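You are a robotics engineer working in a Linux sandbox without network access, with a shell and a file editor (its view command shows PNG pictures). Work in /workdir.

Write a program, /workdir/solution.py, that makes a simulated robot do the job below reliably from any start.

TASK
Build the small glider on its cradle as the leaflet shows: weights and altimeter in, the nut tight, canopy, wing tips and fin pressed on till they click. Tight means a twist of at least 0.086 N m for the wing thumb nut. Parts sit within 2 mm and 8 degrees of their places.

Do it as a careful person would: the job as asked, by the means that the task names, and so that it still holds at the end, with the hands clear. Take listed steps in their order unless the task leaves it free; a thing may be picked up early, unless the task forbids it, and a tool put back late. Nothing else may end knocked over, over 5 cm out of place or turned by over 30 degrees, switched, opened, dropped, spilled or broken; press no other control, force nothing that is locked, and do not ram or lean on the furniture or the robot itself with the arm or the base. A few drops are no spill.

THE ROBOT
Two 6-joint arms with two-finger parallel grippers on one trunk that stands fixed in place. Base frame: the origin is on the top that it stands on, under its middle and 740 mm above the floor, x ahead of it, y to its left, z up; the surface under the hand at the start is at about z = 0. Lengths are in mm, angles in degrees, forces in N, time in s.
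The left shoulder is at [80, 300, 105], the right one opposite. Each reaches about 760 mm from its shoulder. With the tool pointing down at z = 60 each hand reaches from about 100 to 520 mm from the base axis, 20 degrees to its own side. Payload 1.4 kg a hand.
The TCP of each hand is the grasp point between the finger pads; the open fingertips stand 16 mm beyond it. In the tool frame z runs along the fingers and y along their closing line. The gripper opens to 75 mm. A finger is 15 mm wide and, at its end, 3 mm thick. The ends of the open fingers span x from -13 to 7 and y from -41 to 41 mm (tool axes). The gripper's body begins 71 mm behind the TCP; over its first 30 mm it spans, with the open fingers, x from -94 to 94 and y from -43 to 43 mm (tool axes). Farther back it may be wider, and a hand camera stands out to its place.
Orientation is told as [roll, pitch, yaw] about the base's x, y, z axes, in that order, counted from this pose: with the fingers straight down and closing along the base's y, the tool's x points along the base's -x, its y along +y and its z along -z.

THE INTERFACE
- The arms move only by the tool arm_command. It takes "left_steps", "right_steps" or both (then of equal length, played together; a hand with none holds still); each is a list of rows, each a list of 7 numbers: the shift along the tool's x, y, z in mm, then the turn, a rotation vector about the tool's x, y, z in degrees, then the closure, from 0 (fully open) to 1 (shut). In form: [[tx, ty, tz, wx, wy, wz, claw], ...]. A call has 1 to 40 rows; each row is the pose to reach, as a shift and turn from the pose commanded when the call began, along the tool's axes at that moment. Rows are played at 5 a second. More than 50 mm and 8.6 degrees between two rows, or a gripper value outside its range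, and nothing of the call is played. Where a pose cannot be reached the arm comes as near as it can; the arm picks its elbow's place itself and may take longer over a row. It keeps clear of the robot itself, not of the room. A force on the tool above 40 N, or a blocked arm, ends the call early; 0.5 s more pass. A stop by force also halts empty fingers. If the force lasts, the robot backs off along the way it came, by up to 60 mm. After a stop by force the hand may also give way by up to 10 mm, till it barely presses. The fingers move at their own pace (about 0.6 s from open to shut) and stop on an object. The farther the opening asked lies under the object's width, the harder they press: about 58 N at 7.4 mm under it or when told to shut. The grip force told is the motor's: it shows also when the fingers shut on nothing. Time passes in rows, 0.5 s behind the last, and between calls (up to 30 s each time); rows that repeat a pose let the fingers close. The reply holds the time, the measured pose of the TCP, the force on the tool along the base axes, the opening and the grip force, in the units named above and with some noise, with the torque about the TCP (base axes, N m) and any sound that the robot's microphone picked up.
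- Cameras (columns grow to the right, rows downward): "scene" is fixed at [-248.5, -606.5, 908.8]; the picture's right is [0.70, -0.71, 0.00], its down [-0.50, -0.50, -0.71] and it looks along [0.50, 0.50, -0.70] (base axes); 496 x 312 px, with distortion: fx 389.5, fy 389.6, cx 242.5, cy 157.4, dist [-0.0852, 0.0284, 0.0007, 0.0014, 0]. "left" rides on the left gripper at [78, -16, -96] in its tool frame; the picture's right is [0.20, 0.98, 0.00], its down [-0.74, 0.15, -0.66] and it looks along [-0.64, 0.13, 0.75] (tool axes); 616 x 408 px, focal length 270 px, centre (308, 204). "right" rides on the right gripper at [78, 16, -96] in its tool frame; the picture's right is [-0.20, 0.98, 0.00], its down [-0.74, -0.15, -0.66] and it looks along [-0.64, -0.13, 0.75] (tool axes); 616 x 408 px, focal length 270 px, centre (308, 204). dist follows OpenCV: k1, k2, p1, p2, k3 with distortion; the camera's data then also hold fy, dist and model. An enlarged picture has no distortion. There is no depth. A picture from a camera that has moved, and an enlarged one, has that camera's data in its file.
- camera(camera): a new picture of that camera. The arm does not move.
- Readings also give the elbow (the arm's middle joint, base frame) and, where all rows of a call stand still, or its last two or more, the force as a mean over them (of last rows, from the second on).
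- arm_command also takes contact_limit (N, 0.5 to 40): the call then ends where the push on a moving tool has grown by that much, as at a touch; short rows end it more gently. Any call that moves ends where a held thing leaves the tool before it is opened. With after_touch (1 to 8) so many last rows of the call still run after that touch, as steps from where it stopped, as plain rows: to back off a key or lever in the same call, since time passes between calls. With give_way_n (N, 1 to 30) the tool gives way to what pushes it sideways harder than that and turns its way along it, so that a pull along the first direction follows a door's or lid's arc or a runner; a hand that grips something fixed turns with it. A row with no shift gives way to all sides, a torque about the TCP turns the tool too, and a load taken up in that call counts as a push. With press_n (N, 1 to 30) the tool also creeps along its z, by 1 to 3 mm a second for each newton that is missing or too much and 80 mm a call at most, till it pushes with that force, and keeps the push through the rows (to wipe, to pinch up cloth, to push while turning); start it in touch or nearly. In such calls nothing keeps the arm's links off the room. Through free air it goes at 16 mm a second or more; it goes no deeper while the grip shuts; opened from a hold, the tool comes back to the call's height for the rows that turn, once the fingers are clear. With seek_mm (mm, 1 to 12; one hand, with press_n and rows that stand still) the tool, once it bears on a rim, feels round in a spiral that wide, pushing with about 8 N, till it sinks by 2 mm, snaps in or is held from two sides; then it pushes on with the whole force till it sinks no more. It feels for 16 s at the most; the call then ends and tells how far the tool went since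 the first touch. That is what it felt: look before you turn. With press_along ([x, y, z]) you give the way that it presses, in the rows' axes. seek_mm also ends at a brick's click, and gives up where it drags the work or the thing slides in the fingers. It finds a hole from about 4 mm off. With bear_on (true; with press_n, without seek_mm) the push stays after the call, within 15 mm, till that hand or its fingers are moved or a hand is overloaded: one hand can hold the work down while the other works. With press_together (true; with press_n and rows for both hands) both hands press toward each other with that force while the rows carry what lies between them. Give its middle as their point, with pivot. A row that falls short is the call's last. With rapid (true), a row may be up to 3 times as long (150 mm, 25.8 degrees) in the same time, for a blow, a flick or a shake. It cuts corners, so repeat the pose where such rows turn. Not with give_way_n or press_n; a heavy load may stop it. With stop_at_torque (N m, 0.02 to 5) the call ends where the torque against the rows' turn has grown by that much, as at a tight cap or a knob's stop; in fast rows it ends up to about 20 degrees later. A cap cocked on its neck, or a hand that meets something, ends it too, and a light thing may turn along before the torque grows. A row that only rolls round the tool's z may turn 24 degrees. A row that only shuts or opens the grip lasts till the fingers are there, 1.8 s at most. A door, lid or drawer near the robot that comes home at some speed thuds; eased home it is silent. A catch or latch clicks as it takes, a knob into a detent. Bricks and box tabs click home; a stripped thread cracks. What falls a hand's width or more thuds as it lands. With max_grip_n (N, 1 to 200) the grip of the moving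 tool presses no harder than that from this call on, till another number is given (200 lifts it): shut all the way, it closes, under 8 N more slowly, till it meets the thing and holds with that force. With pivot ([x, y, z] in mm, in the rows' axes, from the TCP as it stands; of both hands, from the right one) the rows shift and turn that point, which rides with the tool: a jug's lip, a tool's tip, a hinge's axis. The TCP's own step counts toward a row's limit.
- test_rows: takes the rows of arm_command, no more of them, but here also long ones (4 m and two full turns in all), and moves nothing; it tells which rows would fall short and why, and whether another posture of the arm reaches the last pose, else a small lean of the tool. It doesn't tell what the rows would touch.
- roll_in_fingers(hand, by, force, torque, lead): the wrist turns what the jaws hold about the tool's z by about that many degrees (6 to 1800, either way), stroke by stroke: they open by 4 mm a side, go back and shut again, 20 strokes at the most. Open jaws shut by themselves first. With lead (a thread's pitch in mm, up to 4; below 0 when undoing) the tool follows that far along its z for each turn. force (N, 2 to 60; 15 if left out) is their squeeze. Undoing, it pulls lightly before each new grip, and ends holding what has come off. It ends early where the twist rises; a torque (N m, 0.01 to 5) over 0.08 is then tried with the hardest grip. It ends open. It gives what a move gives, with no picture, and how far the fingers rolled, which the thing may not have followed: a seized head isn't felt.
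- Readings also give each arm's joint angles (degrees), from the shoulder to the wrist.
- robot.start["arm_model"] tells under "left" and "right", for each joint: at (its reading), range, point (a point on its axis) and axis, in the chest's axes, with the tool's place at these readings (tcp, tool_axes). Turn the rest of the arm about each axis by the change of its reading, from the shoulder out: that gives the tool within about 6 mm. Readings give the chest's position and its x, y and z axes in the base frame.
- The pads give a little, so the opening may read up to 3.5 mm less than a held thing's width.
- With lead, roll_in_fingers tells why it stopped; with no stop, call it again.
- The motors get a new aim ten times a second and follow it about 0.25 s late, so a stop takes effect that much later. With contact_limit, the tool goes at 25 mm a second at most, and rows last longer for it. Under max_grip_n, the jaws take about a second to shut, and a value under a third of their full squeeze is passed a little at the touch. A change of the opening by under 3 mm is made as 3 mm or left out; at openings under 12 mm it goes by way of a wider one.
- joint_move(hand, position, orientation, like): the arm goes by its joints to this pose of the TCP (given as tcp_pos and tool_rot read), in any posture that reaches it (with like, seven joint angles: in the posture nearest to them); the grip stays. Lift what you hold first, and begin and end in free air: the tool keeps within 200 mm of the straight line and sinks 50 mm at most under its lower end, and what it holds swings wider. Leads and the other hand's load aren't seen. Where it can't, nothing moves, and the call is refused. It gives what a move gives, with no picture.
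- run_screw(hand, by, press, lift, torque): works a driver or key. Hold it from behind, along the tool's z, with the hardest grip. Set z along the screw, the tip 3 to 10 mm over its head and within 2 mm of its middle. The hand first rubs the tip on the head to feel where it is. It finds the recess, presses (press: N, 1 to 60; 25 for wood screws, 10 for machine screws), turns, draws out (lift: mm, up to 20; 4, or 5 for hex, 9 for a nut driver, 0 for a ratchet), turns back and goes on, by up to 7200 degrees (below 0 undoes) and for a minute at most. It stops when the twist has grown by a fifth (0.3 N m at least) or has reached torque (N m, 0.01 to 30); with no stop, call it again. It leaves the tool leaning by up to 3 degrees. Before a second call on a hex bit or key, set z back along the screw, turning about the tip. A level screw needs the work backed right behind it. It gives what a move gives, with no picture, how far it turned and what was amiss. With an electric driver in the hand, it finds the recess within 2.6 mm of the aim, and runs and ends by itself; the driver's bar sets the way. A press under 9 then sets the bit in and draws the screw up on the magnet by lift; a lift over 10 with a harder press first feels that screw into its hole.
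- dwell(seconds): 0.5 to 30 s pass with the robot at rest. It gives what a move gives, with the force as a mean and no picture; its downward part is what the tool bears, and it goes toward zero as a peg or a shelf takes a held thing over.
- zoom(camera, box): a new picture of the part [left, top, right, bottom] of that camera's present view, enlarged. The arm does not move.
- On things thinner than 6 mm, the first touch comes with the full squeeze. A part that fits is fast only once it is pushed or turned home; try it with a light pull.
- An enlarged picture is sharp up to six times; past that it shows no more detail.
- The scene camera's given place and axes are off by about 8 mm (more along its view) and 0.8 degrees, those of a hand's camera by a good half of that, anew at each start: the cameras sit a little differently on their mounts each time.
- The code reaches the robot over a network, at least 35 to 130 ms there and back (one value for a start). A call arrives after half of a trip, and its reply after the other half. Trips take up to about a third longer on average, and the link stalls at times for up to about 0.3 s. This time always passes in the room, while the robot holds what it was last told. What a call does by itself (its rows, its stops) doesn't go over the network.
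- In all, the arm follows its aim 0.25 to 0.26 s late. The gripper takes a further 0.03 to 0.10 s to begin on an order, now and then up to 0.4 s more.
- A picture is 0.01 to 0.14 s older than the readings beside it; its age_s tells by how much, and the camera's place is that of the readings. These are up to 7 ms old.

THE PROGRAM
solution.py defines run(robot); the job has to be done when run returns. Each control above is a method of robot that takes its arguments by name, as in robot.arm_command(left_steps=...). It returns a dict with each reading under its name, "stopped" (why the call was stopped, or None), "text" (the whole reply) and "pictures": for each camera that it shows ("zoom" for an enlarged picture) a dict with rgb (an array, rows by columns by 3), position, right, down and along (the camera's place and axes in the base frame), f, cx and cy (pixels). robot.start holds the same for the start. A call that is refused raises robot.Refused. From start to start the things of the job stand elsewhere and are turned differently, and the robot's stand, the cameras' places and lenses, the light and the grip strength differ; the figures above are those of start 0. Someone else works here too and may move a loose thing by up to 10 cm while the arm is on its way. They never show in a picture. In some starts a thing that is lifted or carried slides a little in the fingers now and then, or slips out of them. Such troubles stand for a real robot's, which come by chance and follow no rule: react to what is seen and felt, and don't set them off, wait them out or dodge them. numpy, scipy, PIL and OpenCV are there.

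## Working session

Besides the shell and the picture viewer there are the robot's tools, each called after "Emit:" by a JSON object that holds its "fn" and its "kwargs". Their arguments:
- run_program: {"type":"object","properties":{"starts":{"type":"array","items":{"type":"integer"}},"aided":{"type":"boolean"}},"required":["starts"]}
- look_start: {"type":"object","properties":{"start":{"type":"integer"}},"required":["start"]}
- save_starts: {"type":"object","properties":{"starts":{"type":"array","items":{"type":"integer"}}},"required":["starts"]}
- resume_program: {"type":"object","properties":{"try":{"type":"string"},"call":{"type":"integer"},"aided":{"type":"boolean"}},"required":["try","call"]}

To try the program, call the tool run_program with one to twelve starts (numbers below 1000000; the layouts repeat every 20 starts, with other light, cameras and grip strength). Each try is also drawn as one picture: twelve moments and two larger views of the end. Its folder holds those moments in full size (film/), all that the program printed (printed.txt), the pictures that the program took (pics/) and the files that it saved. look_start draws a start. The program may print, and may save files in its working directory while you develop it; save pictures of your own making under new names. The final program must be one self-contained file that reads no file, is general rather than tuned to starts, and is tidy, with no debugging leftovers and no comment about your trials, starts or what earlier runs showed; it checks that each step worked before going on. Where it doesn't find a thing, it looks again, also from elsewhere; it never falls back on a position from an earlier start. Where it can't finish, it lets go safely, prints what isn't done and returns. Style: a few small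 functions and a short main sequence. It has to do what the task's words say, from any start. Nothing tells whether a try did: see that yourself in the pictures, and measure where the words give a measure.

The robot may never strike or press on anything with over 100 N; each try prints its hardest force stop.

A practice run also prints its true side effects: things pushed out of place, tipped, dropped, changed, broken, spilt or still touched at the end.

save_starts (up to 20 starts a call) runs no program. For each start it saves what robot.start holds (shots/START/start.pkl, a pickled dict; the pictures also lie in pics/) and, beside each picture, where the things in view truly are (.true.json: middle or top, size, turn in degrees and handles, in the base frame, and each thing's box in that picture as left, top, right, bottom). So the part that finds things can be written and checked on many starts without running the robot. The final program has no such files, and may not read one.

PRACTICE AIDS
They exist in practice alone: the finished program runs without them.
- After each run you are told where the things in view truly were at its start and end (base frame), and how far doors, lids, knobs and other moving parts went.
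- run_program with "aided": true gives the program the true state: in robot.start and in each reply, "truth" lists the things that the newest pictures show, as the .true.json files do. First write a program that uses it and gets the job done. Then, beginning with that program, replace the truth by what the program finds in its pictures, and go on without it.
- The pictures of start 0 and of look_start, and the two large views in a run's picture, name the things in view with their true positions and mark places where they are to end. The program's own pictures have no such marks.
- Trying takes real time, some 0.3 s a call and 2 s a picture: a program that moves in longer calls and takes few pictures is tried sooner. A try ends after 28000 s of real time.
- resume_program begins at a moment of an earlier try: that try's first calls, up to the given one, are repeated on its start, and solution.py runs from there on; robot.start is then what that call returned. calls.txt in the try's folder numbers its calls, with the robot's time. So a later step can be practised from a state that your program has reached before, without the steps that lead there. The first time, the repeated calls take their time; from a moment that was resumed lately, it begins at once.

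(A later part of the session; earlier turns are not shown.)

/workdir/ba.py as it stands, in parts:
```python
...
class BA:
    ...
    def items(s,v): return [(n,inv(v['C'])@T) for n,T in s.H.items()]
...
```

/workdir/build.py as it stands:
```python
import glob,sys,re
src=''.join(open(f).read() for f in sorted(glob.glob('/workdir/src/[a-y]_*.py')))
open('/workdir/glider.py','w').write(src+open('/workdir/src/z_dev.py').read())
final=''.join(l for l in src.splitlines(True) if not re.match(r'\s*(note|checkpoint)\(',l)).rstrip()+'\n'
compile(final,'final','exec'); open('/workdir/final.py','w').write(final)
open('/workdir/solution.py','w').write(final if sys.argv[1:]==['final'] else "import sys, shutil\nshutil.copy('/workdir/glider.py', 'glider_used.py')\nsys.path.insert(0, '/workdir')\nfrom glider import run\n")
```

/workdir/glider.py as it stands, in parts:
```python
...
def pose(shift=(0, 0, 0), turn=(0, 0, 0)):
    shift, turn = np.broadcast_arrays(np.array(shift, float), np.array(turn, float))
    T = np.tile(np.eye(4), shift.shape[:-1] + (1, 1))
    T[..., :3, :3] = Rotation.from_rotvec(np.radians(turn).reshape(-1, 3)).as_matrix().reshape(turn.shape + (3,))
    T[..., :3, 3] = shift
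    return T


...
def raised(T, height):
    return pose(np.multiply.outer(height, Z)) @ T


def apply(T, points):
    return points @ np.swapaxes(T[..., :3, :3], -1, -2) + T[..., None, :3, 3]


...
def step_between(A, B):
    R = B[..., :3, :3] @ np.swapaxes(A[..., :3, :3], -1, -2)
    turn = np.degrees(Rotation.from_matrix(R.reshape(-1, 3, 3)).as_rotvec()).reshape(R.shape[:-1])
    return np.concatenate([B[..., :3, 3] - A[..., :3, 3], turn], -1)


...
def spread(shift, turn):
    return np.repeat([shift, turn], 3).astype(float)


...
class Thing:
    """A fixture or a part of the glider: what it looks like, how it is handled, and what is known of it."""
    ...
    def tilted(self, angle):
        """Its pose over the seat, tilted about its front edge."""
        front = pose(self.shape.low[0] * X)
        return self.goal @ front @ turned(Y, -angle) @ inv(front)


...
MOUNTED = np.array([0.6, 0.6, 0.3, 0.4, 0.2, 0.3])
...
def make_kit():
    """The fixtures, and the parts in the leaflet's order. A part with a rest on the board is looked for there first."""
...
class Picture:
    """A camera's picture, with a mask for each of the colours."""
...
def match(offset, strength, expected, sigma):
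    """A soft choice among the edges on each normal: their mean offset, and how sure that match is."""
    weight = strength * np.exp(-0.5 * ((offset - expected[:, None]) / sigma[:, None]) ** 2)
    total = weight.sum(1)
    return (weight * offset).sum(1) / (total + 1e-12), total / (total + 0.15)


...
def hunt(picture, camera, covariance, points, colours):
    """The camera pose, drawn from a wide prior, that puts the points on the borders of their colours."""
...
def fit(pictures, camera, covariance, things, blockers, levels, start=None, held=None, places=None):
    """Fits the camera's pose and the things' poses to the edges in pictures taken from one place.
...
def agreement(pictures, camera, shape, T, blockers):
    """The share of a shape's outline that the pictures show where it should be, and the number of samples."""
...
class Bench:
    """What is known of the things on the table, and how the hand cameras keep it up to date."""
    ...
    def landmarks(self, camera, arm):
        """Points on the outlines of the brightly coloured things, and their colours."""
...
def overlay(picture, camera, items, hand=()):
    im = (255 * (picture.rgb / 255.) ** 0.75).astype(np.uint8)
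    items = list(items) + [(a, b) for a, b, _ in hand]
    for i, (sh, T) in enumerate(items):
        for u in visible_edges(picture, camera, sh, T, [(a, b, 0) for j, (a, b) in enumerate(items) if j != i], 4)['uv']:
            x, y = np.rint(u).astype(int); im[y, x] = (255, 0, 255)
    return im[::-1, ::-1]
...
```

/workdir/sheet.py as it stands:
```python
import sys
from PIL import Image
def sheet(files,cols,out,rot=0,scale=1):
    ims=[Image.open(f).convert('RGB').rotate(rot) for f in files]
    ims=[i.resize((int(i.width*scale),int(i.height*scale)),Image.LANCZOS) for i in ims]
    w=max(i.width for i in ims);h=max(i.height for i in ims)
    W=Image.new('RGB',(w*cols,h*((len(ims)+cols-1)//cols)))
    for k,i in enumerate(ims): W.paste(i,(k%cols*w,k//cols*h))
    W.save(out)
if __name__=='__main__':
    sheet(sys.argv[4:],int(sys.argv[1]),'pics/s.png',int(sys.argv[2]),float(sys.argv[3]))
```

```bash
cd /workdir && p=runs/051_start123/pics; python sheet.py 3 180 0.8 $p/884_zoom.png $p/897_zoom.png $p/906_zoom.png $p/914_zoom.png $p/918_zoom.png $p/934_zoom.png $p/933_right.png $p/941_right.png $p/942_zoom.png $p/947_zoom.png $p/951_zoom.png $p/984_zoom.png
```

```text
(no output)
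```

View /workdir/pics/s.png

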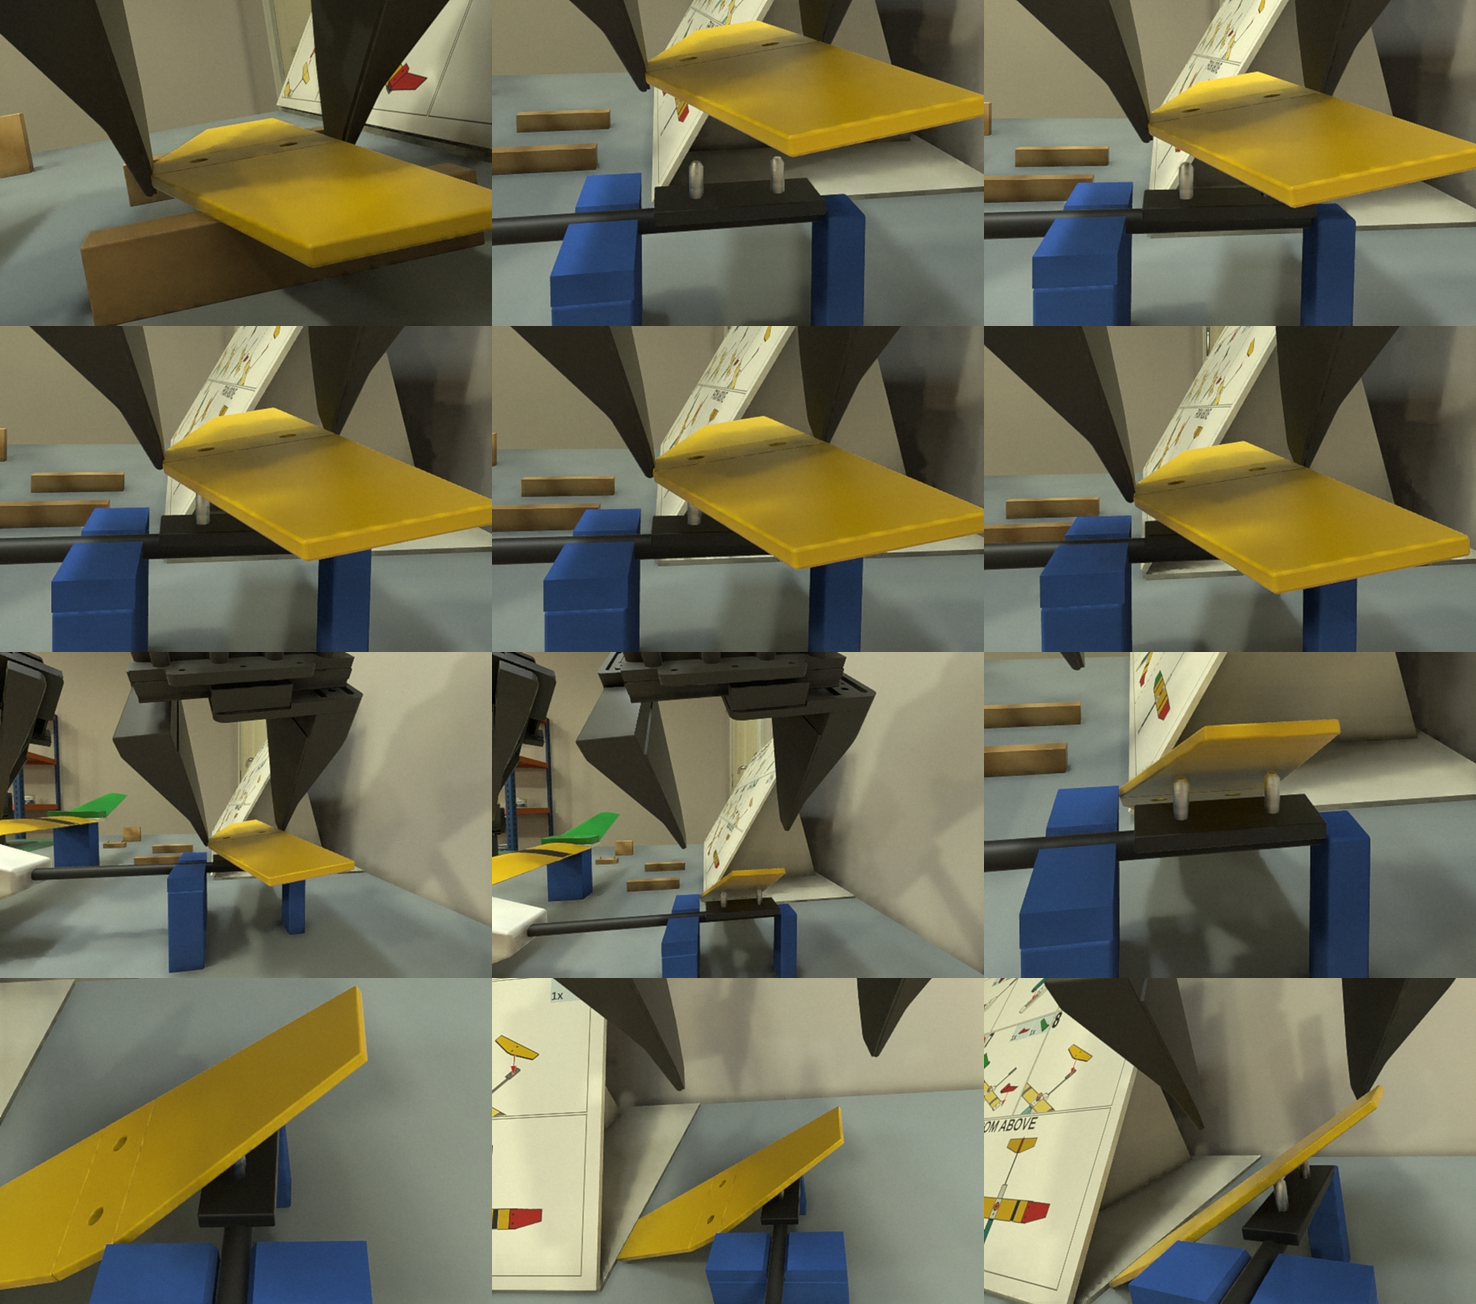

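```bash
cd /workdir && grep -n "note(\|checkpoint(" src/[a-y]*.py | cut -c1-220; ls runs | tail -45 | tr '\n' ' '; cat rp.py | head -60
```

```text
src/e_see.py:140:            note("slide?", round(share, 2), round(better, 2), count, step_between(T, U).round(1))
src/e_see.py:258:            note("find", thing.name, [np.round(s[:3], 2).tolist() for s in sorted(scored, key=lambda s: -s[0])[:3]], "flipped %.2f" % max([s[0] for s in scored if s[3][:3, 0] @ T[:3, 0] < 0] + [0]), step
src/f_plan.py:114:    note("plan", thing.name, total.min().round(1), first[k].round(1), own[k].round(1), costs[place, k].round(1), seating.min().round(1), place)
src/f_plan.py:155:    note("travel", arm.side, k + 1, round(least, 1))
src/g_move.py:52:        note("   hover", attempt, error.round(2), "above %.1f" % above, "lead", arm.lead.round(2))
src/g_move.py:78:        note("   dip above %.1f" % above, step_between(arm.tool @ point, target @ point).round(1), arm.force, (arm.aim - arm.q).round(2))
src/g_move.py:93:        note("   sink above %.1f push %.1f" % (above, push), step_between(arm.tool @ point, target @ point).round(1), arm.force, (arm.aim - arm.q).round(2))
src/g_move.py:112:        note("   press", force, arm.force, apply(arm.tool, point[None])[0].round(2))
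src/h_skills.py:47:    checkpoint(bench, 'ready')
src/h_skills.py:49:    checkpoint(bench, 'survey')
src/h_skills.py:140:    note("gap", arm.gap, grasp.width)
src/h_skills.py:147:    note("grip", step_between(inv(hold), arm.grip), view.shows(thing), (inv(arm.grip) - hold)[2, 3].round(1))
src/h_skills.py:218:    note("second opinion", shifts[best].mean().round(1), best.sum(), np.round([own[scores.argmax()], max(own), shares[scores.argmax()], np.median(shares)], 2), picture=(view, view.pictures[1], thing, 
src/h_skills.py:238:    note("seat", [(round(o[0], 1), o[2]) for o in options])
src/h_skills.py:273:        note("insert", off.round(2))
src/h_skills.py:274:        checkpoint(bench, 'in%d' % bench.parts.index(thing))
src/h_skills.py:353:    note('stroke', arm.side, len(stroke), arm.joints(nut.goal @ stroke[[0, -1]]).round(0))
src/h_skills.py:363:        note('level', level, step_between(nut.goal, nut.pose), step_between(axis, nut.goal))
src/h_skills.py:370:            note('turned', round(twist(arm), 3), arm.gap, arm.force, arm.reply[arm.side + '_moment'], (arm.aim - arm.q).round(2), step_between(piece[-1], arm.tool).round(1))
src/i_main.py:19:    note('seated', step_between(raised(thing.goal, thing.proud), thing.pose), bench.arms[0].clicked)
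src/i_main.py:78:            checkpoint(bench, 'p%d_%d%s' % (bench.parts.index(thing), _, '' if to_seat else 'x'))
src/i_main.py:81:            note("SETBACK", thing.name, trouble)
044_start28 044_start39 044_start82 045_start20 045_start24 046_start27 046_start29 046_start31 046_start90 047_start32 047_start35 047_start36 047_start38 048_start27 048_start29 049_start101 049_start105 049_start106 049_start113 049_start114 049_start117 050_start100 050_start102 050_start103 050_start104 050_start107 050_start108 050_start109 050_start110 050_start111 050_start112 050_start115 050_start116 051_start118 051_start119 051_start120 051_start121 051_start122 051_start123 051_start124 051_start125 051_start126 051_start127 051_start128 051_start129 # offline replay: bench,robot=replay(run,checkpoint,first_call_of_run)
from glider import *
import glider, glob, rec
class Replay:
    def __init__(s,calls,count): s.calls=calls; s.count=count; s.start={}
    def __getattr__(s,name):
        def call(**kw):
            n,k,r=s.calls.pop(0); s.count+=1
            assert n==name,(n,name,s.count); s.kw=k
            return r
        return call
def replay(run,cp,first):
    data=rec.load(run)[1:]
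    robot=Replay(data,0); bench=resume(robot,run,cp); robot.calls=data[robot.count-first:]
    DEV['robot']=robot; DEV['dir']='/workdir/pics/rp'
    return bench,robot
def advance(bench,robot):
    "plays recorded moves up to the next picture; returns the arm that takes it"
    while robot.calls[0][0]!='camera':
        n,k,r=robot.calls.pop(0); robot.count+=1
        for a in bench.arms:
            if a.side+'_steps' in k or k.get('hand')==a.side: a.take_in(r)
    return bench.arms[robot.calls[0][1]['camera']=='right']
def relook(bench,robot):
    arm=advance(bench,robot); n=0
    while robot.calls[1+n][0]=='zoom': n+=1
    return arm,bench.look(arm,*[(np.zeros(3),50)]*n)
```

```bash
cd /workdir && cat > tp.py <<'E'
# tailplane insertion lines of the dev logs
import glob,re,sys
for d in sorted(glob.glob('runs/0[345]*')):
    try: L=open(d+'/log.txt').read().split('\n')
    except: continue
    cur=None; out=[]
    for l in L:
        m=re.match(r'\[\d+\] plan (\S+)',l)
        if m: cur=m[1]
        if cur==sys.argv[1] and re.match(r'\[\d+\] (seat|insert|seated|SETBACK) ',l):
            l=re.sub(r'np.float64|\[\d+\] ','',l); l=re.sub(r' +',' ',l).replace('[ ','[')
            if l.startswith('seat '):
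                o=eval(l[5:].replace('inf','99')); l='tilt %d'%min(o,key=lambda o:o[0]+o[1]/4)[1]
            if l.startswith('seated'): l='seated %.1f'%float(l.split('[')[1].split()[2])
            if l.startswith('insert'): l='['+' '.join('%.1f'%float(v) for v in l[8:].rstrip(' ]').split())+']'
            out.append(l[:50])
    if out: print(d[5:].replace('_start',':'),' '.join(out))
E
python tp.py tailplane
```

```text
030:0 tilt 0 [0.6 1.1 3.6 0.8 0.0 -0.2] seated 0.0
033:21 tilt 6 [0.5 -0.2 4.0 0.8 -0.2 0.1] seated -0.1
038:61 tilt 6 [-0.3 0.2 6.4 0.5 -0.1 -0.2] [-0.3 0.4 6.5 0.5 -0.1 -0.1] [-0.1 1.1 6.4 -0.1 0.1 -0.1] [-0.2 0.2 6.3 0.5 -0.1 -0.0] SETBACK tailplane it does not go in SETBACK tailplane the arm fell short SETBACK tailplane it found no way there; nothing m SETBACK tailplane it found no way there; nothing m SETBACK tailplane it found no way there; nothing m SETBACK tailplane it found no way there; nothing m
039:81 tilt 9 [0.5 1.8 3.3 0.3 0.1 0.3] seated 0.1
041:45 SETBACK tailplane it did not stay where it was put SETBACK tailplane the tailplane is not to be found SETBACK tailplane there is no way to grasp it SETBACK tailplane it is not where it was SETBACK tailplane the tailplane is not to be found SETBACK tailplane it is not where it was
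041:53 tilt 0 [0.5 -0.4 4.9 0.3 -0.6 -0.3] seated 0.4
042:46 tilt 0 [-0.2 0.4 6.1 -0.0 -0.2 0.2] seated 0.2
043:34 tilt 0 [-0.1 -0.1 2.5 -0.1 -0.3 0.1] seated 0.2
043:57 SETBACK tailplane it is gripped at the wrong heigh SETBACK tailplane it is gripped at the wrong heigh tilt 9 [0.5 0.2 4.7 0.0 -0.1 0.2] seated 0.1
043:85 tilt 9 [-0.3 0.4 2.2 -0.0 0.3 0.1] seated 0.5
044:23 tilt 9 [0.5 0.1 4.8 0.3 0.0 -0.1] seated 0.2
044:28 tilt 9 [0.1 -0.2 1.4 0.3 0.4 0.0] seated 0.3
044:39 tilt 0 [0.5 0.5 4.1 0.4 -0.1 0.3] seated 0.0
044:82 tilt 6 [0.2 0.6 2.2 0.7 0.2 0.0] seated 0.2
046:27 tilt 0 [0.5 0.2 4.4 -0.0 -0.3 0.0] seated 0.1
046:29 tilt 9 [0.5 -0.5 2.7 0.0 -0.1 0.2] seated -0.2
046:31 tilt 6 [0.5 0.4 2.7 0.3 -0.3 -0.1] seated 0.1
046:90 tilt 6 [0.1 0.6 3.9 0.5 0.1 0.1] seated 0.1
047:32 tilt 6 [0.3 0.6 4.1 0.7 -0.3 0.3] seated 0.1
047:35 tilt 9 [0.5 1.0 2.5 0.3 -0.2 0.3] seated 0.2
047:36 tilt 3 [0.0 -0.1 1.9 -0.0 -0.1 0.2] seated 0.2
047:38 tilt 0 [0.5 0.1 7.1 0.6 0.0 -0.2] [-0.2 -0.3 9.8 1.1 -0.3 0.0] [-0.1 1.2 7.3 0.4 -0.4 0.4] [0.5 0.3 7.1 0.8 -0.1 -0.1] [0.4 0.3 7.0 0.5 0.1 -0.1] [0.0 0.6 7.5 0.4 -0.7 0.2] SETBACK tailplane it does not go in tilt 0 [-0.1 -0.2 6.9 0.3 -0.4 0.2] [-0.1 -0.4 7.0 0.1 -0.5 0.3] [0.1 -0.3 6.8 0.1 -0.5 0.2] [-0.2 -0.6 7.0 0.1 -0.4 0.6] [0.6 0.4 5.5 0.1 -0.1 0.2] seated -0.1
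048:27 tilt 0 SETBACK tailplane slipped out tilt 9 SETBACK tailplane the arm cannot reach there tilt 0 SETBACK tailplane it cannot be placed as it is hel SETBACK tailplane the hand meets something SETBACK tailplane it is not where it was tilt 6 [0.1 -0.2 0.8 0.2 0.1 0.1] SETBACK tailplane it is not where it was SETBACK tailplane there is no way to grasp it SETBACK tailplane there is no way to grasp it
048:29 tilt 9 SETBACK tailplane slipped out tilt 6 [0.1 0.1 1.9 0.4 -0.2 0.1] seated 0.1
049:101 tilt 6 [0.1 0.2 2.8 -0.3 -0.3 0.3] seated 0.3
049:105 tilt 9 [-0.1 -0.1 0.7 -0.5 0.3 0.1] seated 0.1
049:106 tilt 0 [0.0 0.5 4.2 -0.2 0.5 -0.1] seated -0.2
049:113 tilt 3 [0.5 0.6 4.7 0.4 0.0 0.2] seated 0.3
049:114 tilt 0 [0.4 0.1 3.6 0.1 -0.0 -0.1] seated 0.2
049:117 tilt 6 [-0.2 0.7 -0.3 -0.3 0.5 0.1] seated 0.9
050:100 tilt 0 [-0.3 0.1 4.8 -0.3 -0.2 -0.1] seated -0.3
050:102 tilt 6 [0.3 -1.1 5.4 -0.2 -0.6 0.2] seated -0.3
050:103 tilt 9 [0.2 1.1 5.2 0.3 0.1 -0.0] seated -0.0
050:104 tilt 6 [0.4 -0.3 5.4 0.1 -0.1 -0.0] seated 0.1
050:107 tilt 0 [0.5 0.5 2.0 0.4 0.1 0.1] seated -0.1
050:108 tilt 9 [0.2 0.4 2.4 -0.0 0.4 0.0] seated 1.5
050:109 tilt 9 [0.6 1.0 4.2 0.8 -0.1 0.1] seated 0.3
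050:110 tilt 6 [0.4 0.9 1.5 0.4 0.1 -0.0] seated -0.3
050:111 tilt 6 [0.1 0.2 0.0 0.7 0.9 0.2] seated 0.1
050:112 tilt 6 [0.2 0.8 6.7 0.3 -0.0 -0.2] seated 0.3
050:115 tilt 9 [0.3 0.9 2.1 0.4 -0.2 0.0] seated -0.1
050:116 tilt 3 [0.1 -0.1 4.1 0.2 0.7 0.2] seated 0.1
```

```bash
cd /workdir && python build.py >/dev/null && python build.py final && cat runs/051_start123/pics/934_zoom.json | head -c 500; echo; cat > off.py <<'E'
# offline fit of a recorded pair of pictures: off.py RUN FX FY part wide zoom ...
import sys,json,glob
from glider import *
from PIL import Image
def load(d,n):
    f=glob.glob('%s/pics/%03d_*.png'%(d,n))[0]; j=json.load(open(f[:-3]+'json'))
    j['rgb']=np.array(Image.open(f).convert('RGB')); return j
d=glob.glob('runs/%s*'%sys.argv[1])[0]; F=pose((float(sys.argv[2]),float(sys.argv[3]),0))
fixtures,parts=make_kit(); K=int(sys.argv[4]); thing=parts[K]
for t in parts[:K]: t.pose=t.goal; t.slack=MOUNTED
ims=[]
for n in map(int,sys.argv[5:]):
    wide=Picture(load(d,n)); pics=[wide,Picture(load(d,n+1),wide.grey)]
    cam=inv(F)@wide.read; cov=np.diag(spread(15,3)**2)
    class B: 
        known=staticmethod(lambda *b: fixtures+parts[:K])
    class A: held=None
    eye=hunt(wide,cam,cov,*Bench.landmarks(B,cam,A))
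    things=fixtures+parts[:K]
    eye,_,_=fit([wide],cam,cov,things,[],(5,3,1.6,0.8),eye)
    best=None
    for h in (2,8,14,22,30,40):
      for tilt in (0,8):
        g=Thing('g',thing.shape,raised(thing.tilted(tilt),h),spread(4,4))
        e,_,pl=fit(pics,cam,cov,things+[g],[],(3,1.6,0.8,.5,.25),eye)
        s=agreement(pics,e,thing.shape,pl[-1],[])[0]
        if best is None or s>best[0]: best=s,e,pl
    s,e,pl=best
    G=pl[2]@thing.seat if thing.carrier is fixtures[2] else pl[3+4]@thing.seat
    print(n,'%.2f'%s,step_between(G,pl[-1]).round(1),'holes',apply(inv(G)@pl[-1],np.array([[-12,0,0],[12,0,0.]])).round(1).tolist())
    ims.append(overlay(pics[1],e,[(t.shape,T) for t,T in zip(things+[thing],pl)]))
while len(ims)%2: ims.append(ims[0]*0)
cv2.imwrite('pics/a.png',np.vstack([np.hstack(ims[k:k+2]) for k in range(0,len(ims),2)])[...,::-1])
E
python off.py 051_start123 413 -100 9 905 913 917 933
```

```text
{"position": [549.3, -231.3, 91.0], "right": [-0.9905, 0.1355, 0.0257], "down": [0.033, 0.0514, 0.9981], "along": [0.1339, 0.9894, -0.0554], "f": 618.8, "cx": 319.5, "cy": 277.3, "age_s": 0.08}
905 0.98 [  1.5  -0.1  24.9   0.7 -10.2  -0.1] holes [[-10.3, -0.0, 22.7], [13.3, -0.1, 27.0]]
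913 0.99 [ 1.1 -0.8 20.9  0.6 -9.3 -0.2] holes [[-10.7, -0.7, 19.0], [13.0, -0.8, 22.8]]
917 1.00 [ 0.7 -0.6 18.6  0.5 -9.2 -0.3] holes [[-11.1, -0.6, 16.6], [12.6, -0.7, 20.5]]
933 0.99 [-2.6  0.8 11.9  1.1 -8.6 -0.5] holes [[-14.5, 0.9, 10.1], [9.3, 0.7, 13.7]]
```

```bash
cd /workdir && cat > tq.py <<'E'
# accepted insertion offsets per part
import glob,re,sys,numpy as np
res={}
for d in sorted(glob.glob('runs/04[3-9]*')+glob.glob('runs/05*')):
    try: L=open(d+'/log.txt').read().split('\n')
    except: continue
    cur=None
    for l in L:
        m=re.match(r'\[\d+\] plan (\D+) ',l)
        if m: cur=m[1].strip()
        if re.match(r'\[\d+\] insert ',l):
            res.setdefault(cur,[]).append([[float(v) for v in l.split('insert')[1].strip(' []').split()],None,d[5:]])
        if re.match(r'\[\d+\] seated ',l) and cur in res: res[cur][-1][1]=[float(v) for v in l.split('[')[2].split(']')[0].split()]
for k,v in res.items():
    ok=[r for r in v if r[1]]; bad=[r for r in v if not r[1]]
    print(k,len(ok),len(bad))
    print('  acc z',' '.join('%.1f'%z for z in sorted(r[0][2] for r in ok)))
    print('  acc xy max',' '.join('%.1f'%z for z in sorted(np.hypot(*r[0][:2]) for r in ok)[-8:]))
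    print('  rej z',' '.join('%.1f'%z for z in sorted(r[0][2] for r in bad)))
E
python tq.py
```

```text
front weight 36 0
  acc z 2.8 2.9 3.2 3.5 3.5 3.9 3.9 4.0 4.0 4.0 4.1 4.1 4.2 4.2 4.4 4.5 4.5 4.6 4.8 4.9 5.0 5.0 5.0 5.1 5.1 5.2 5.2 5.2 5.2 5.3 5.6 5.6 5.7 6.0 6.0 6.1
  acc xy max 0.8 0.8 0.8 0.8 0.9 0.9 0.9 1.2
  rej z 
rear weight 36 0
  acc z 2.6 2.8 2.9 3.3 3.4 3.5 3.6 3.6 3.7 3.8 3.9 3.9 4.0 4.1 4.2 4.5 4.5 4.5 4.6 4.6 4.6 4.7 4.7 4.7 4.8 4.8 4.8 4.9 5.1 5.1 5.3 5.3 5.3 5.4 6.0 6.4
  acc xy max 0.7 0.8 0.8 0.8 0.8 0.9 0.9 1.1
  rej z 
altimeter 34 48
  acc z 3.0 3.1 3.2 3.2 3.4 3.9 3.9 4.0 4.1 4.2 4.3 4.3 4.6 4.6 4.9 5.0 5.1 5.3 5.4 5.4 5.5 5.5 5.5 5.5 5.5 5.6 5.7 5.8 5.9 6.0 6.0 6.0 6.1 6.2
  acc xy max 0.7 0.7 0.7 0.7 0.8 0.8 1.0 2.0
  rej z 14.5 14.8 15.1 15.1 15.1 15.1 15.1 15.1 15.1 15.1 15.1 15.2 15.2 15.2 15.2 15.3 15.3 15.3 15.4 15.4 15.4 15.5 15.5 15.5 15.5 15.5 15.5 15.5 15.5 15.6 15.6 15.6 15.6 15.6 15.6 15.6 15.6 15.7 15.7 15.8 15.8 15.8 15.9 15.9 15.9 16.1 16.3 16.4
canopy 35 37
  acc z 0.3 0.7 0.8 0.9 0.9 0.9 0.9 1.0 1.0 1.1 1.1 1.2 1.3 1.3 1.5 1.5 1.5 1.6 1.6 1.6 1.7 1.7 1.8 1.8 1.9 2.0 2.1 2.3 2.4 2.4 2.6 2.7 2.7 2.8 4.5
  acc xy max 1.0 1.1 1.2 1.3 1.4 1.6 1.7 2.4
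  rej z 3.9 4.5 4.5 4.5 4.6 4.7 5.0 5.1 5.2 5.3 5.3 5.3 5.6 5.7 5.8 5.8 5.8 5.9 6.0 6.0 6.0 6.2 6.3 6.3 6.7 6.7 6.7 6.8 6.8 6.9 6.9 7.2 7.3 7.3 7.5 7.5 7.5
wing 35 1
  acc z -0.1 -0.0 -0.0 0.0 0.1 0.1 0.1 0.5 0.6 0.8 0.9 0.9 0.9 0.9 0.9 1.2 1.2 1.2 1.3 1.4 1.5 1.5 1.6 1.6 1.9 2.0 2.0 2.2 2.4 2.6 2.6 3.1 3.5 3.6 3.6
  acc xy max 0.4 0.4 0.4 0.4 0.5 0.5 0.5 0.5
  rej z 20.8
washer 35 0
  acc z -0.4 0.1 0.3 0.9 1.0 1.2 1.2 1.3 1.4 1.4 1.4 1.5 1.6 1.6 1.7 1.7 1.8 2.3 2.3 2.5 2.6 2.6 2.7 2.7 2.8 2.9 3.0 3.0 3.1 3.1 3.2 3.6 3.7 4.0 4.1
  acc xy max 0.7 0.7 0.7 0.7 0.7 0.7 1.0 1.1
  rej z 
nut 35 16
  acc z 2.4 3.9 3.9 4.0 4.0 4.3 4.4 4.4 4.5 4.5 4.5 4.5 4.5 4.5 4.6 4.6 4.6 4.6 4.6 4.7 4.7 4.7 4.7 4.8 4.8 4.8 4.9 4.9 4.9 5.0 5.0 5.1 5.1 5.1 5.3
  acc xy max 0.6 0.6 0.6 0.7 0.7 0.8 0.9 1.1
  rej z 3.7 3.8 5.2 5.7 8.6 8.8 8.8 8.8 8.8 8.8 8.9 8.9 8.9 8.9 8.9 8.9
green wing tip 35 5
  acc z 1.2 1.2 1.3 1.4 1.4 1.5 1.5 1.5 1.5 1.6 1.6 1.6 1.6 1.7 1.7 1.7 1.8 1.8 1.8 1.8 1.9 1.9 1.9 1.9 1.9 1.9 2.0 2.0 2.1 2.1 2.2 2.2 2.3 2.6 2.7
  acc xy max 0.8 0.8 0.8 0.9 0.9 1.0 1.4 1.5
  rej z 6.5 6.6 6.7 7.0 7.1
red wing tip 35 0
  acc z 1.1 1.1 1.4 1.5 1.5 1.6 1.6 1.7 1.7 1.8 1.8 1.8 1.8 1.8 1.8 1.8 1.9 1.9 1.9 1.9 1.9 2.0 2.0 2.1 2.1 2.2 2.2 2.2 2.3 2.3 2.4 2.4 2.4 2.5 2.5
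  acc xy max 0.3 0.3 0.4 0.4 0.4 0.4 0.6 0.8
  rej z 
tailplane 34 11
  acc z -0.3 0.0 0.7 1.4 1.5 1.9 1.9 2.0 2.1 2.2 2.2 2.4 2.5 2.5 2.7 2.7 2.8 3.6 3.9 4.1 4.1 4.1 4.2 4.2 4.4 4.7 4.7 4.8 4.8 5.2 5.4 5.4 5.5 6.7
  acc xy max 0.8 0.8 0.9 1.0 1.1 1.1 1.1 1.2
  rej z 0.8 6.8 6.9 7.0 7.0 7.0 7.1 7.1 7.3 7.5 9.8
fin 34 0
  acc z 0.6 0.7 0.8 0.8 1.0 1.1 1.1 1.1 1.2 1.2 1.3 1.3 1.3 1.3 1.3 1.4 1.4 1.5 1.5 1.5 1.6 1.6 1.7 1.7 1.7 1.8 1.8 1.9 1.9 1.9 1.9 1.9 1.9 2.1
  acc xy max 1.5 1.6 1.6 1.7 1.8 1.9 2.0 2.4
  rej z 
```

```bash
cd /workdir && python tp.py altimeter | tail -42 | cut -c1-260; echo; python tp.py canopy | tail -36 | cut -c1-260
```

```text
041:45 tilt 0 [0.6 0.4 2.9 0.6 0.9 -0.2] seated -0.2
041:53 tilt 0 [0.5 0.2 5.8 0.1 0.3 0.1] seated 0.1
042:37 tilt 0 [0.5 -0.3 3.1 0.3 0.6 -0.3] seated -0.0
042:42 SETBACK altimeter it is not where it was SETBACK altimeter there is no room for the hand SETBACK altimeter there is no room for the hand SETBACK altimeter it is not where it was SETBACK altimeter there is no room for the hand SETBACK altimeter there is 
042:46 SETBACK altimeter the fingers met something tilt 0 [-0.1 0.2 6.1 -0.1 0.3 0.1] seated 0.2
042:65 tilt 0 [0.4 0.1 3.7 0.4 0.5 -0.2] seated 0.1
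043:34 tilt 0 [0.4 0.0 3.2 0.1 0.4 -0.0] seated -0.2
043:57 tilt 0 [0.7 -0.1 5.3 0.4 0.3 -0.2] seated 0.2
043:62 tilt 0 [0.9 0.3 15.2 -0.0 -0.0 0.1] [1.0 0.5 15.2 0.2 -0.2 0.1] [0.9 0.7 15.1 0.1 -0.3 0.1] [0.1 -0.8 15.3 0.2 -0.2 -0.0] [1.8 0.7 15.1 0.2 0.1 0.1] [-0.2 0.4 15.2 0.1 -0.4 0.2] SETBACK altimeter it does not go in tilt 0 [0.2 -0.2 14.5 0.0 -0.4 0.0] [0.
043:85 tilt 0 [0.2 0.3 4.0 0.2 0.3 -0.0] seated -0.3
044:23 tilt 0 [0.5 -0.0 5.5 -0.3 1.0 0.2] seated 0.2
044:28 tilt 0 [0.8 -0.1 5.5 -0.0 0.3 -0.3] seated 0.3
044:39 tilt 0 [0.4 -0.1 5.9 0.6 -0.0 0.3] seated 0.1
044:82 tilt 0 [-0.3 -0.2 5.5 -0.1 0.3 -0.1] seated 0.1
046:27 tilt 0 [-0.5 -0.2 3.9 0.1 0.1 -0.1] seated 0.3
046:29 tilt 0 [0.2 0.1 6.1 -0.4 0.5 0.1] seated -0.3
046:31 tilt 0 [0.7 -0.0 4.2 0.3 0.4 -0.2] seated 0.4
046:90 tilt 0 [0.7 0.1 5.8 -0.0 0.3 0.1] seated -0.0
047:32 tilt 0 [0.1 -0.1 3.4 0.4 0.6 0.1] seated -0.1
047:35 tilt 0 [0.6 -0.4 3.9 0.1 0.5 -0.3] seated 0.0
047:36 tilt 0 [-0.6 -0.2 4.3 0.1 -0.0 -0.1] seated 0.1
047:38 tilt 0 [0.4 0.0 4.6 0.3 0.5 -0.0] seated -0.2
048:27 tilt 0 SETBACK altimeter slipped out SETBACK altimeter there is no way to grasp it SETBACK altimeter there is no way to grasp it SETBACK altimeter there is no way to grasp it SETBACK altimeter there is no way to grasp it SETBACK altimeter there is no wa
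048:29 tilt 0 SETBACK altimeter slipped out tilt 0 [0.3 -0.2 6.0 0.3 0.0 -0.2] seated 0.2
049:101 SETBACK altimeter the fingers met something tilt 0 [-0.3 -0.5 3.0 0.6 0.4 0.3] seated 0.3
049:105 tilt 0 [0.5 0.4 5.7 0.1 0.8 -0.1] seated -0.3
049:106 tilt 0 [-1.7 -1.0 3.2 0.7 0.1 -0.5] seated 0.0
049:113 tilt 0 [0.6 -0.3 5.0 -0.0 0.4 -0.3] seated 0.2
049:114 tilt 0 [0.2 -0.1 5.5 -0.1 0.1 0.2] seated -0.2
049:117 tilt 0 [0.2 0.1 5.4 0.2 0.5 -0.1] seated -0.4
050:100 tilt 0 [0.4 0.3 6.0 0.6 0.5 -0.3] seated 0.0
050:102 tilt 0 [-0.2 -0.2 5.6 0.1 0.1 0.1] seated 0.8
050:103 tilt 0 [0.4 -0.6 5.5 -0.1 0.8 0.0] seated -0.2
050:104 tilt 0 [0.6 -0.0 4.1 0.3 0.3 0.1] seated 0.3
050:107 tilt 0 [-0.5 -0.2 4.9 0.1 0.3 -0.1] seated 0.3
050:108 tilt 0 [0.3 0.2 4.3 0.1 0.1 0.0] seated -0.1
050:109 tilt 0 [0.2 -0.4 4.6 -0.0 0.4 -0.1] seated -0.0
050:110 tilt 0 [0.1 -0.4 5.4 -0.4 0.8 -0.2] seated -0.2
050:111 tilt 0 [0.6 -0.2 6.2 0.2 0.1 -0.3] seated 0.2
050:112 tilt 0 [0.1 0.3 3.1 0.4 0.7 -0.0] seated 0.2
050:115 tilt 0 [1.0 -0.1 5.1 -0.5 0.7 0.2] seated 0.3
050:116 tilt 0 [-0.4 -0.2 6.0 0.1 0.2 0.1] seated 0.5

042:65 SETBACK canopy it is gripped at the wrong height SETBACK canopy it is not where it was SETBACK canopy it is gripped at the wrong height tilt 0 [0.9 -0.1 2.8 0.1 0.1 0.0] seated 0.9
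043:34 tilt 0 [0.4 0.8 3.9 0.2 0.2 0.2] [-0.3 0.2 1.8 0.1 0.7 -0.1] seated 0.3
043:57 SETBACK canopy the hand meets something tilt 0 [0.7 -0.0 1.7 0.4 0.1 0.1] seated 0.3
043:85 tilt 0 [-1.5 -0.9 4.5 -0.4 0.8 -0.0] seated -0.7
044:23 tilt 0 [-0.4 -0.9 7.3 -0.0 -0.3 -0.3] [-1.0 -0.4 7.2 -0.1 -0.5 -0.1] [1.1 -0.3 2.8 -0.2 -1.5 0.2] seated 0.9
044:28 SETBACK canopy it is not where it was tilt 0 [-3.5 -2.3 5.3 -0.4 0.9 -0.1] [-0.1 0.2 2.4 -0.2 -0.1 -0.4] seated 0.1
044:39 tilt 0 [0.4 -0.8 0.8 0.0 -0.2 0.1] seated 0.6
044:82 tilt 0 [0.5 -0.3 1.3 -0.2 -0.6 0.4] seated 0.1
046:27 tilt 0 [-3.4 -2.4 5.6 -0.6 0.9 -0.1] [0.6 0.2 0.9 0.2 0.1 -0.3] seated -0.2
046:29 tilt 0 [0.8 0.3 0.9 0.5 0.2 0.0] seated 0.1
046:31 tilt 0 [-1.1 -0.3 2.6 -0.2 0.1 -0.0] seated 1.1
046:90 tilt 0 [-0.1 -0.7 5.8 -0.2 0.3 0.2] [-0.1 -0.1 2.7 0.5 -0.1 -0.2] seated 1.2
047:32 tilt 0 [0.7 -0.8 0.7 -0.5 -0.5 0.3] seated -0.1
047:35 tilt 0 [0.5 -0.8 0.9 -0.2 -0.2 0.1] seated 0.1
047:36 tilt 0 [0.4 -0.3 1.6 0.2 0.2 0.3] seated 0.2
047:38 tilt 0 [-2.7 -0.4 5.2 -0.2 0.8 -0.4] [0.7 0.4 1.0 0.2 0.3 -0.3] seated -0.0
048:27 tilt 0 SETBACK canopy slipped out SETBACK canopy the hand meets something tilt 0 [-1.7 -1.5 6.7 -0.3 0.6 -0.2] [-0.8 -0.4 7.3 0.1 0.3 -0.1] [-1.6 1.2 6.9 0.0 0.5 -0.3] [-0.6 -3.0 7.5 -0.1 1.0 -0.1] [1.6 -0.2 1.8 0.5 -0.3 -0.1] seated 0.2
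048:29 tilt 0 SETBACK canopy slipped out tilt 0 [-1.8 -0.8 5.7 -0.7 0.8 -0.5] [-0.4 -0.1 4.5 -0.8 0.4 -0.0] [0.2 1.8 4.5 -0.2 0.1 0.3] [-1.4 -1.1 4.7 -0.4 0.1 -0.3] [-0.6 -0.2 4.6 0.1 0.2 -0.3] [-1.8 0.4 5.0 0.2 0.7 -0.0] SETBACK canopy it does not go in tilt 
049:101 tilt 0 [0.7 -0.3 1.3 -0.3 -0.5 0.5] seated 0.2
049:105 tilt 0 [-2.8 -1.4 6.7 -0.4 0.5 -0.3] [-0.8 -0.1 1.7 -0.0 0.9 -0.0] seated 0.0
049:106 tilt 0 [-0.5 -0.6 2.4 0.0 0.2 0.1] seated 3.8
049:113 tilt 0 [0.4 1.2 6.0 -0.9 0.8 0.3] [0.8 -0.2 5.8 -1.0 0.6 0.2] [1.7 1.7 2.7 -0.1 0.2 0.4] seated -0.1
049:114 tilt 0 [-0.0 -0.1 1.6 0.1 -0.2 0.4] seated 0.5
049:117 tilt 0 [-2.8 -0.2 5.1 0.1 0.9 0.3] [-0.3 0.3 1.1 -0.1 0.4 -0.4] seated -0.4
050:100 tilt 0 [-3.5 -0.5 6.2 0.4 1.1 -0.1] [0.0 -1.3 1.5 0.5 0.7 0.5] seated 0.6
050:102 tilt 0 [0.0 0.1 1.5 -0.1 -0.6 0.5] seated -0.0
050:103 tilt 0 [-0.3 -1.0 6.8 -0.7 0.0 0.1] [-1.9 -0.9 6.7 -0.3 0.1 -0.4] [-0.6 -0.3 6.0 -0.3 0.1 -0.4] [-0.8 -2.3 6.3 -0.5 -0.1 -0.2] [0.1 -0.2 5.8 -0.3 -0.2 -0.3] [-1.7 0.6 5.3 -0.5 -0.3 -0.2] SETBACK canopy it does not go in tilt 0 [-1.6 -1.1 7.5 -0.5 0.2 -
050:104 tilt 0 [-1.7 1.8 6.8 0.3 -0.6 0.7] [-0.5 0.0 2.3 -0.1 -0.3 -0.1] seated -0.4
050:107 tilt 0 [-2.1 -1.4 6.0 -0.0 1.0 -0.0] [-2.4 -0.8 5.9 -0.3 1.1 -0.2] [-1.8 -1.0 7.5 -0.5 1.0 0.2] [-2.2 -2.3 6.3 -0.4 0.9 -0.1] [0.8 0.1 1.2 0.1 0.7 -0.1] seated -0.2
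050:108 tilt 0 [-1.6 -2.4 6.9 -0.6 0.2 -0.3] [-0.3 0.2 1.5 0.3 -0.6 -0.2] seated 0.4
050:109 tilt 0 [0.6 0.1 1.1 -0.1 -0.1 -0.3] seated -0.1
050:110 tilt 0 [-0.5 -0.6 0.9 -0.1 -0.1 -0.2] seated 0.2
050:111 tilt 0 [-1.1 -0.7 0.3 0.4 -0.1 -0.4] seated 0.8
050:112 tilt 0 [-2.3 1.2 5.3 0.5 -0.1 0.8] [0.7 -0.6 1.9 -0.2 -0.4 0.2] seated 0.1
050:115 tilt 0 [-1.3 1.8 4.5 0.2 0.3 0.1] [0.2 0.3 2.1 -0.0 -0.8 0.3] seated 0.4
050:116 tilt 0 [0.2 -0.3 1.0 -0.1 -0.0 0.1] seated 0.3
```

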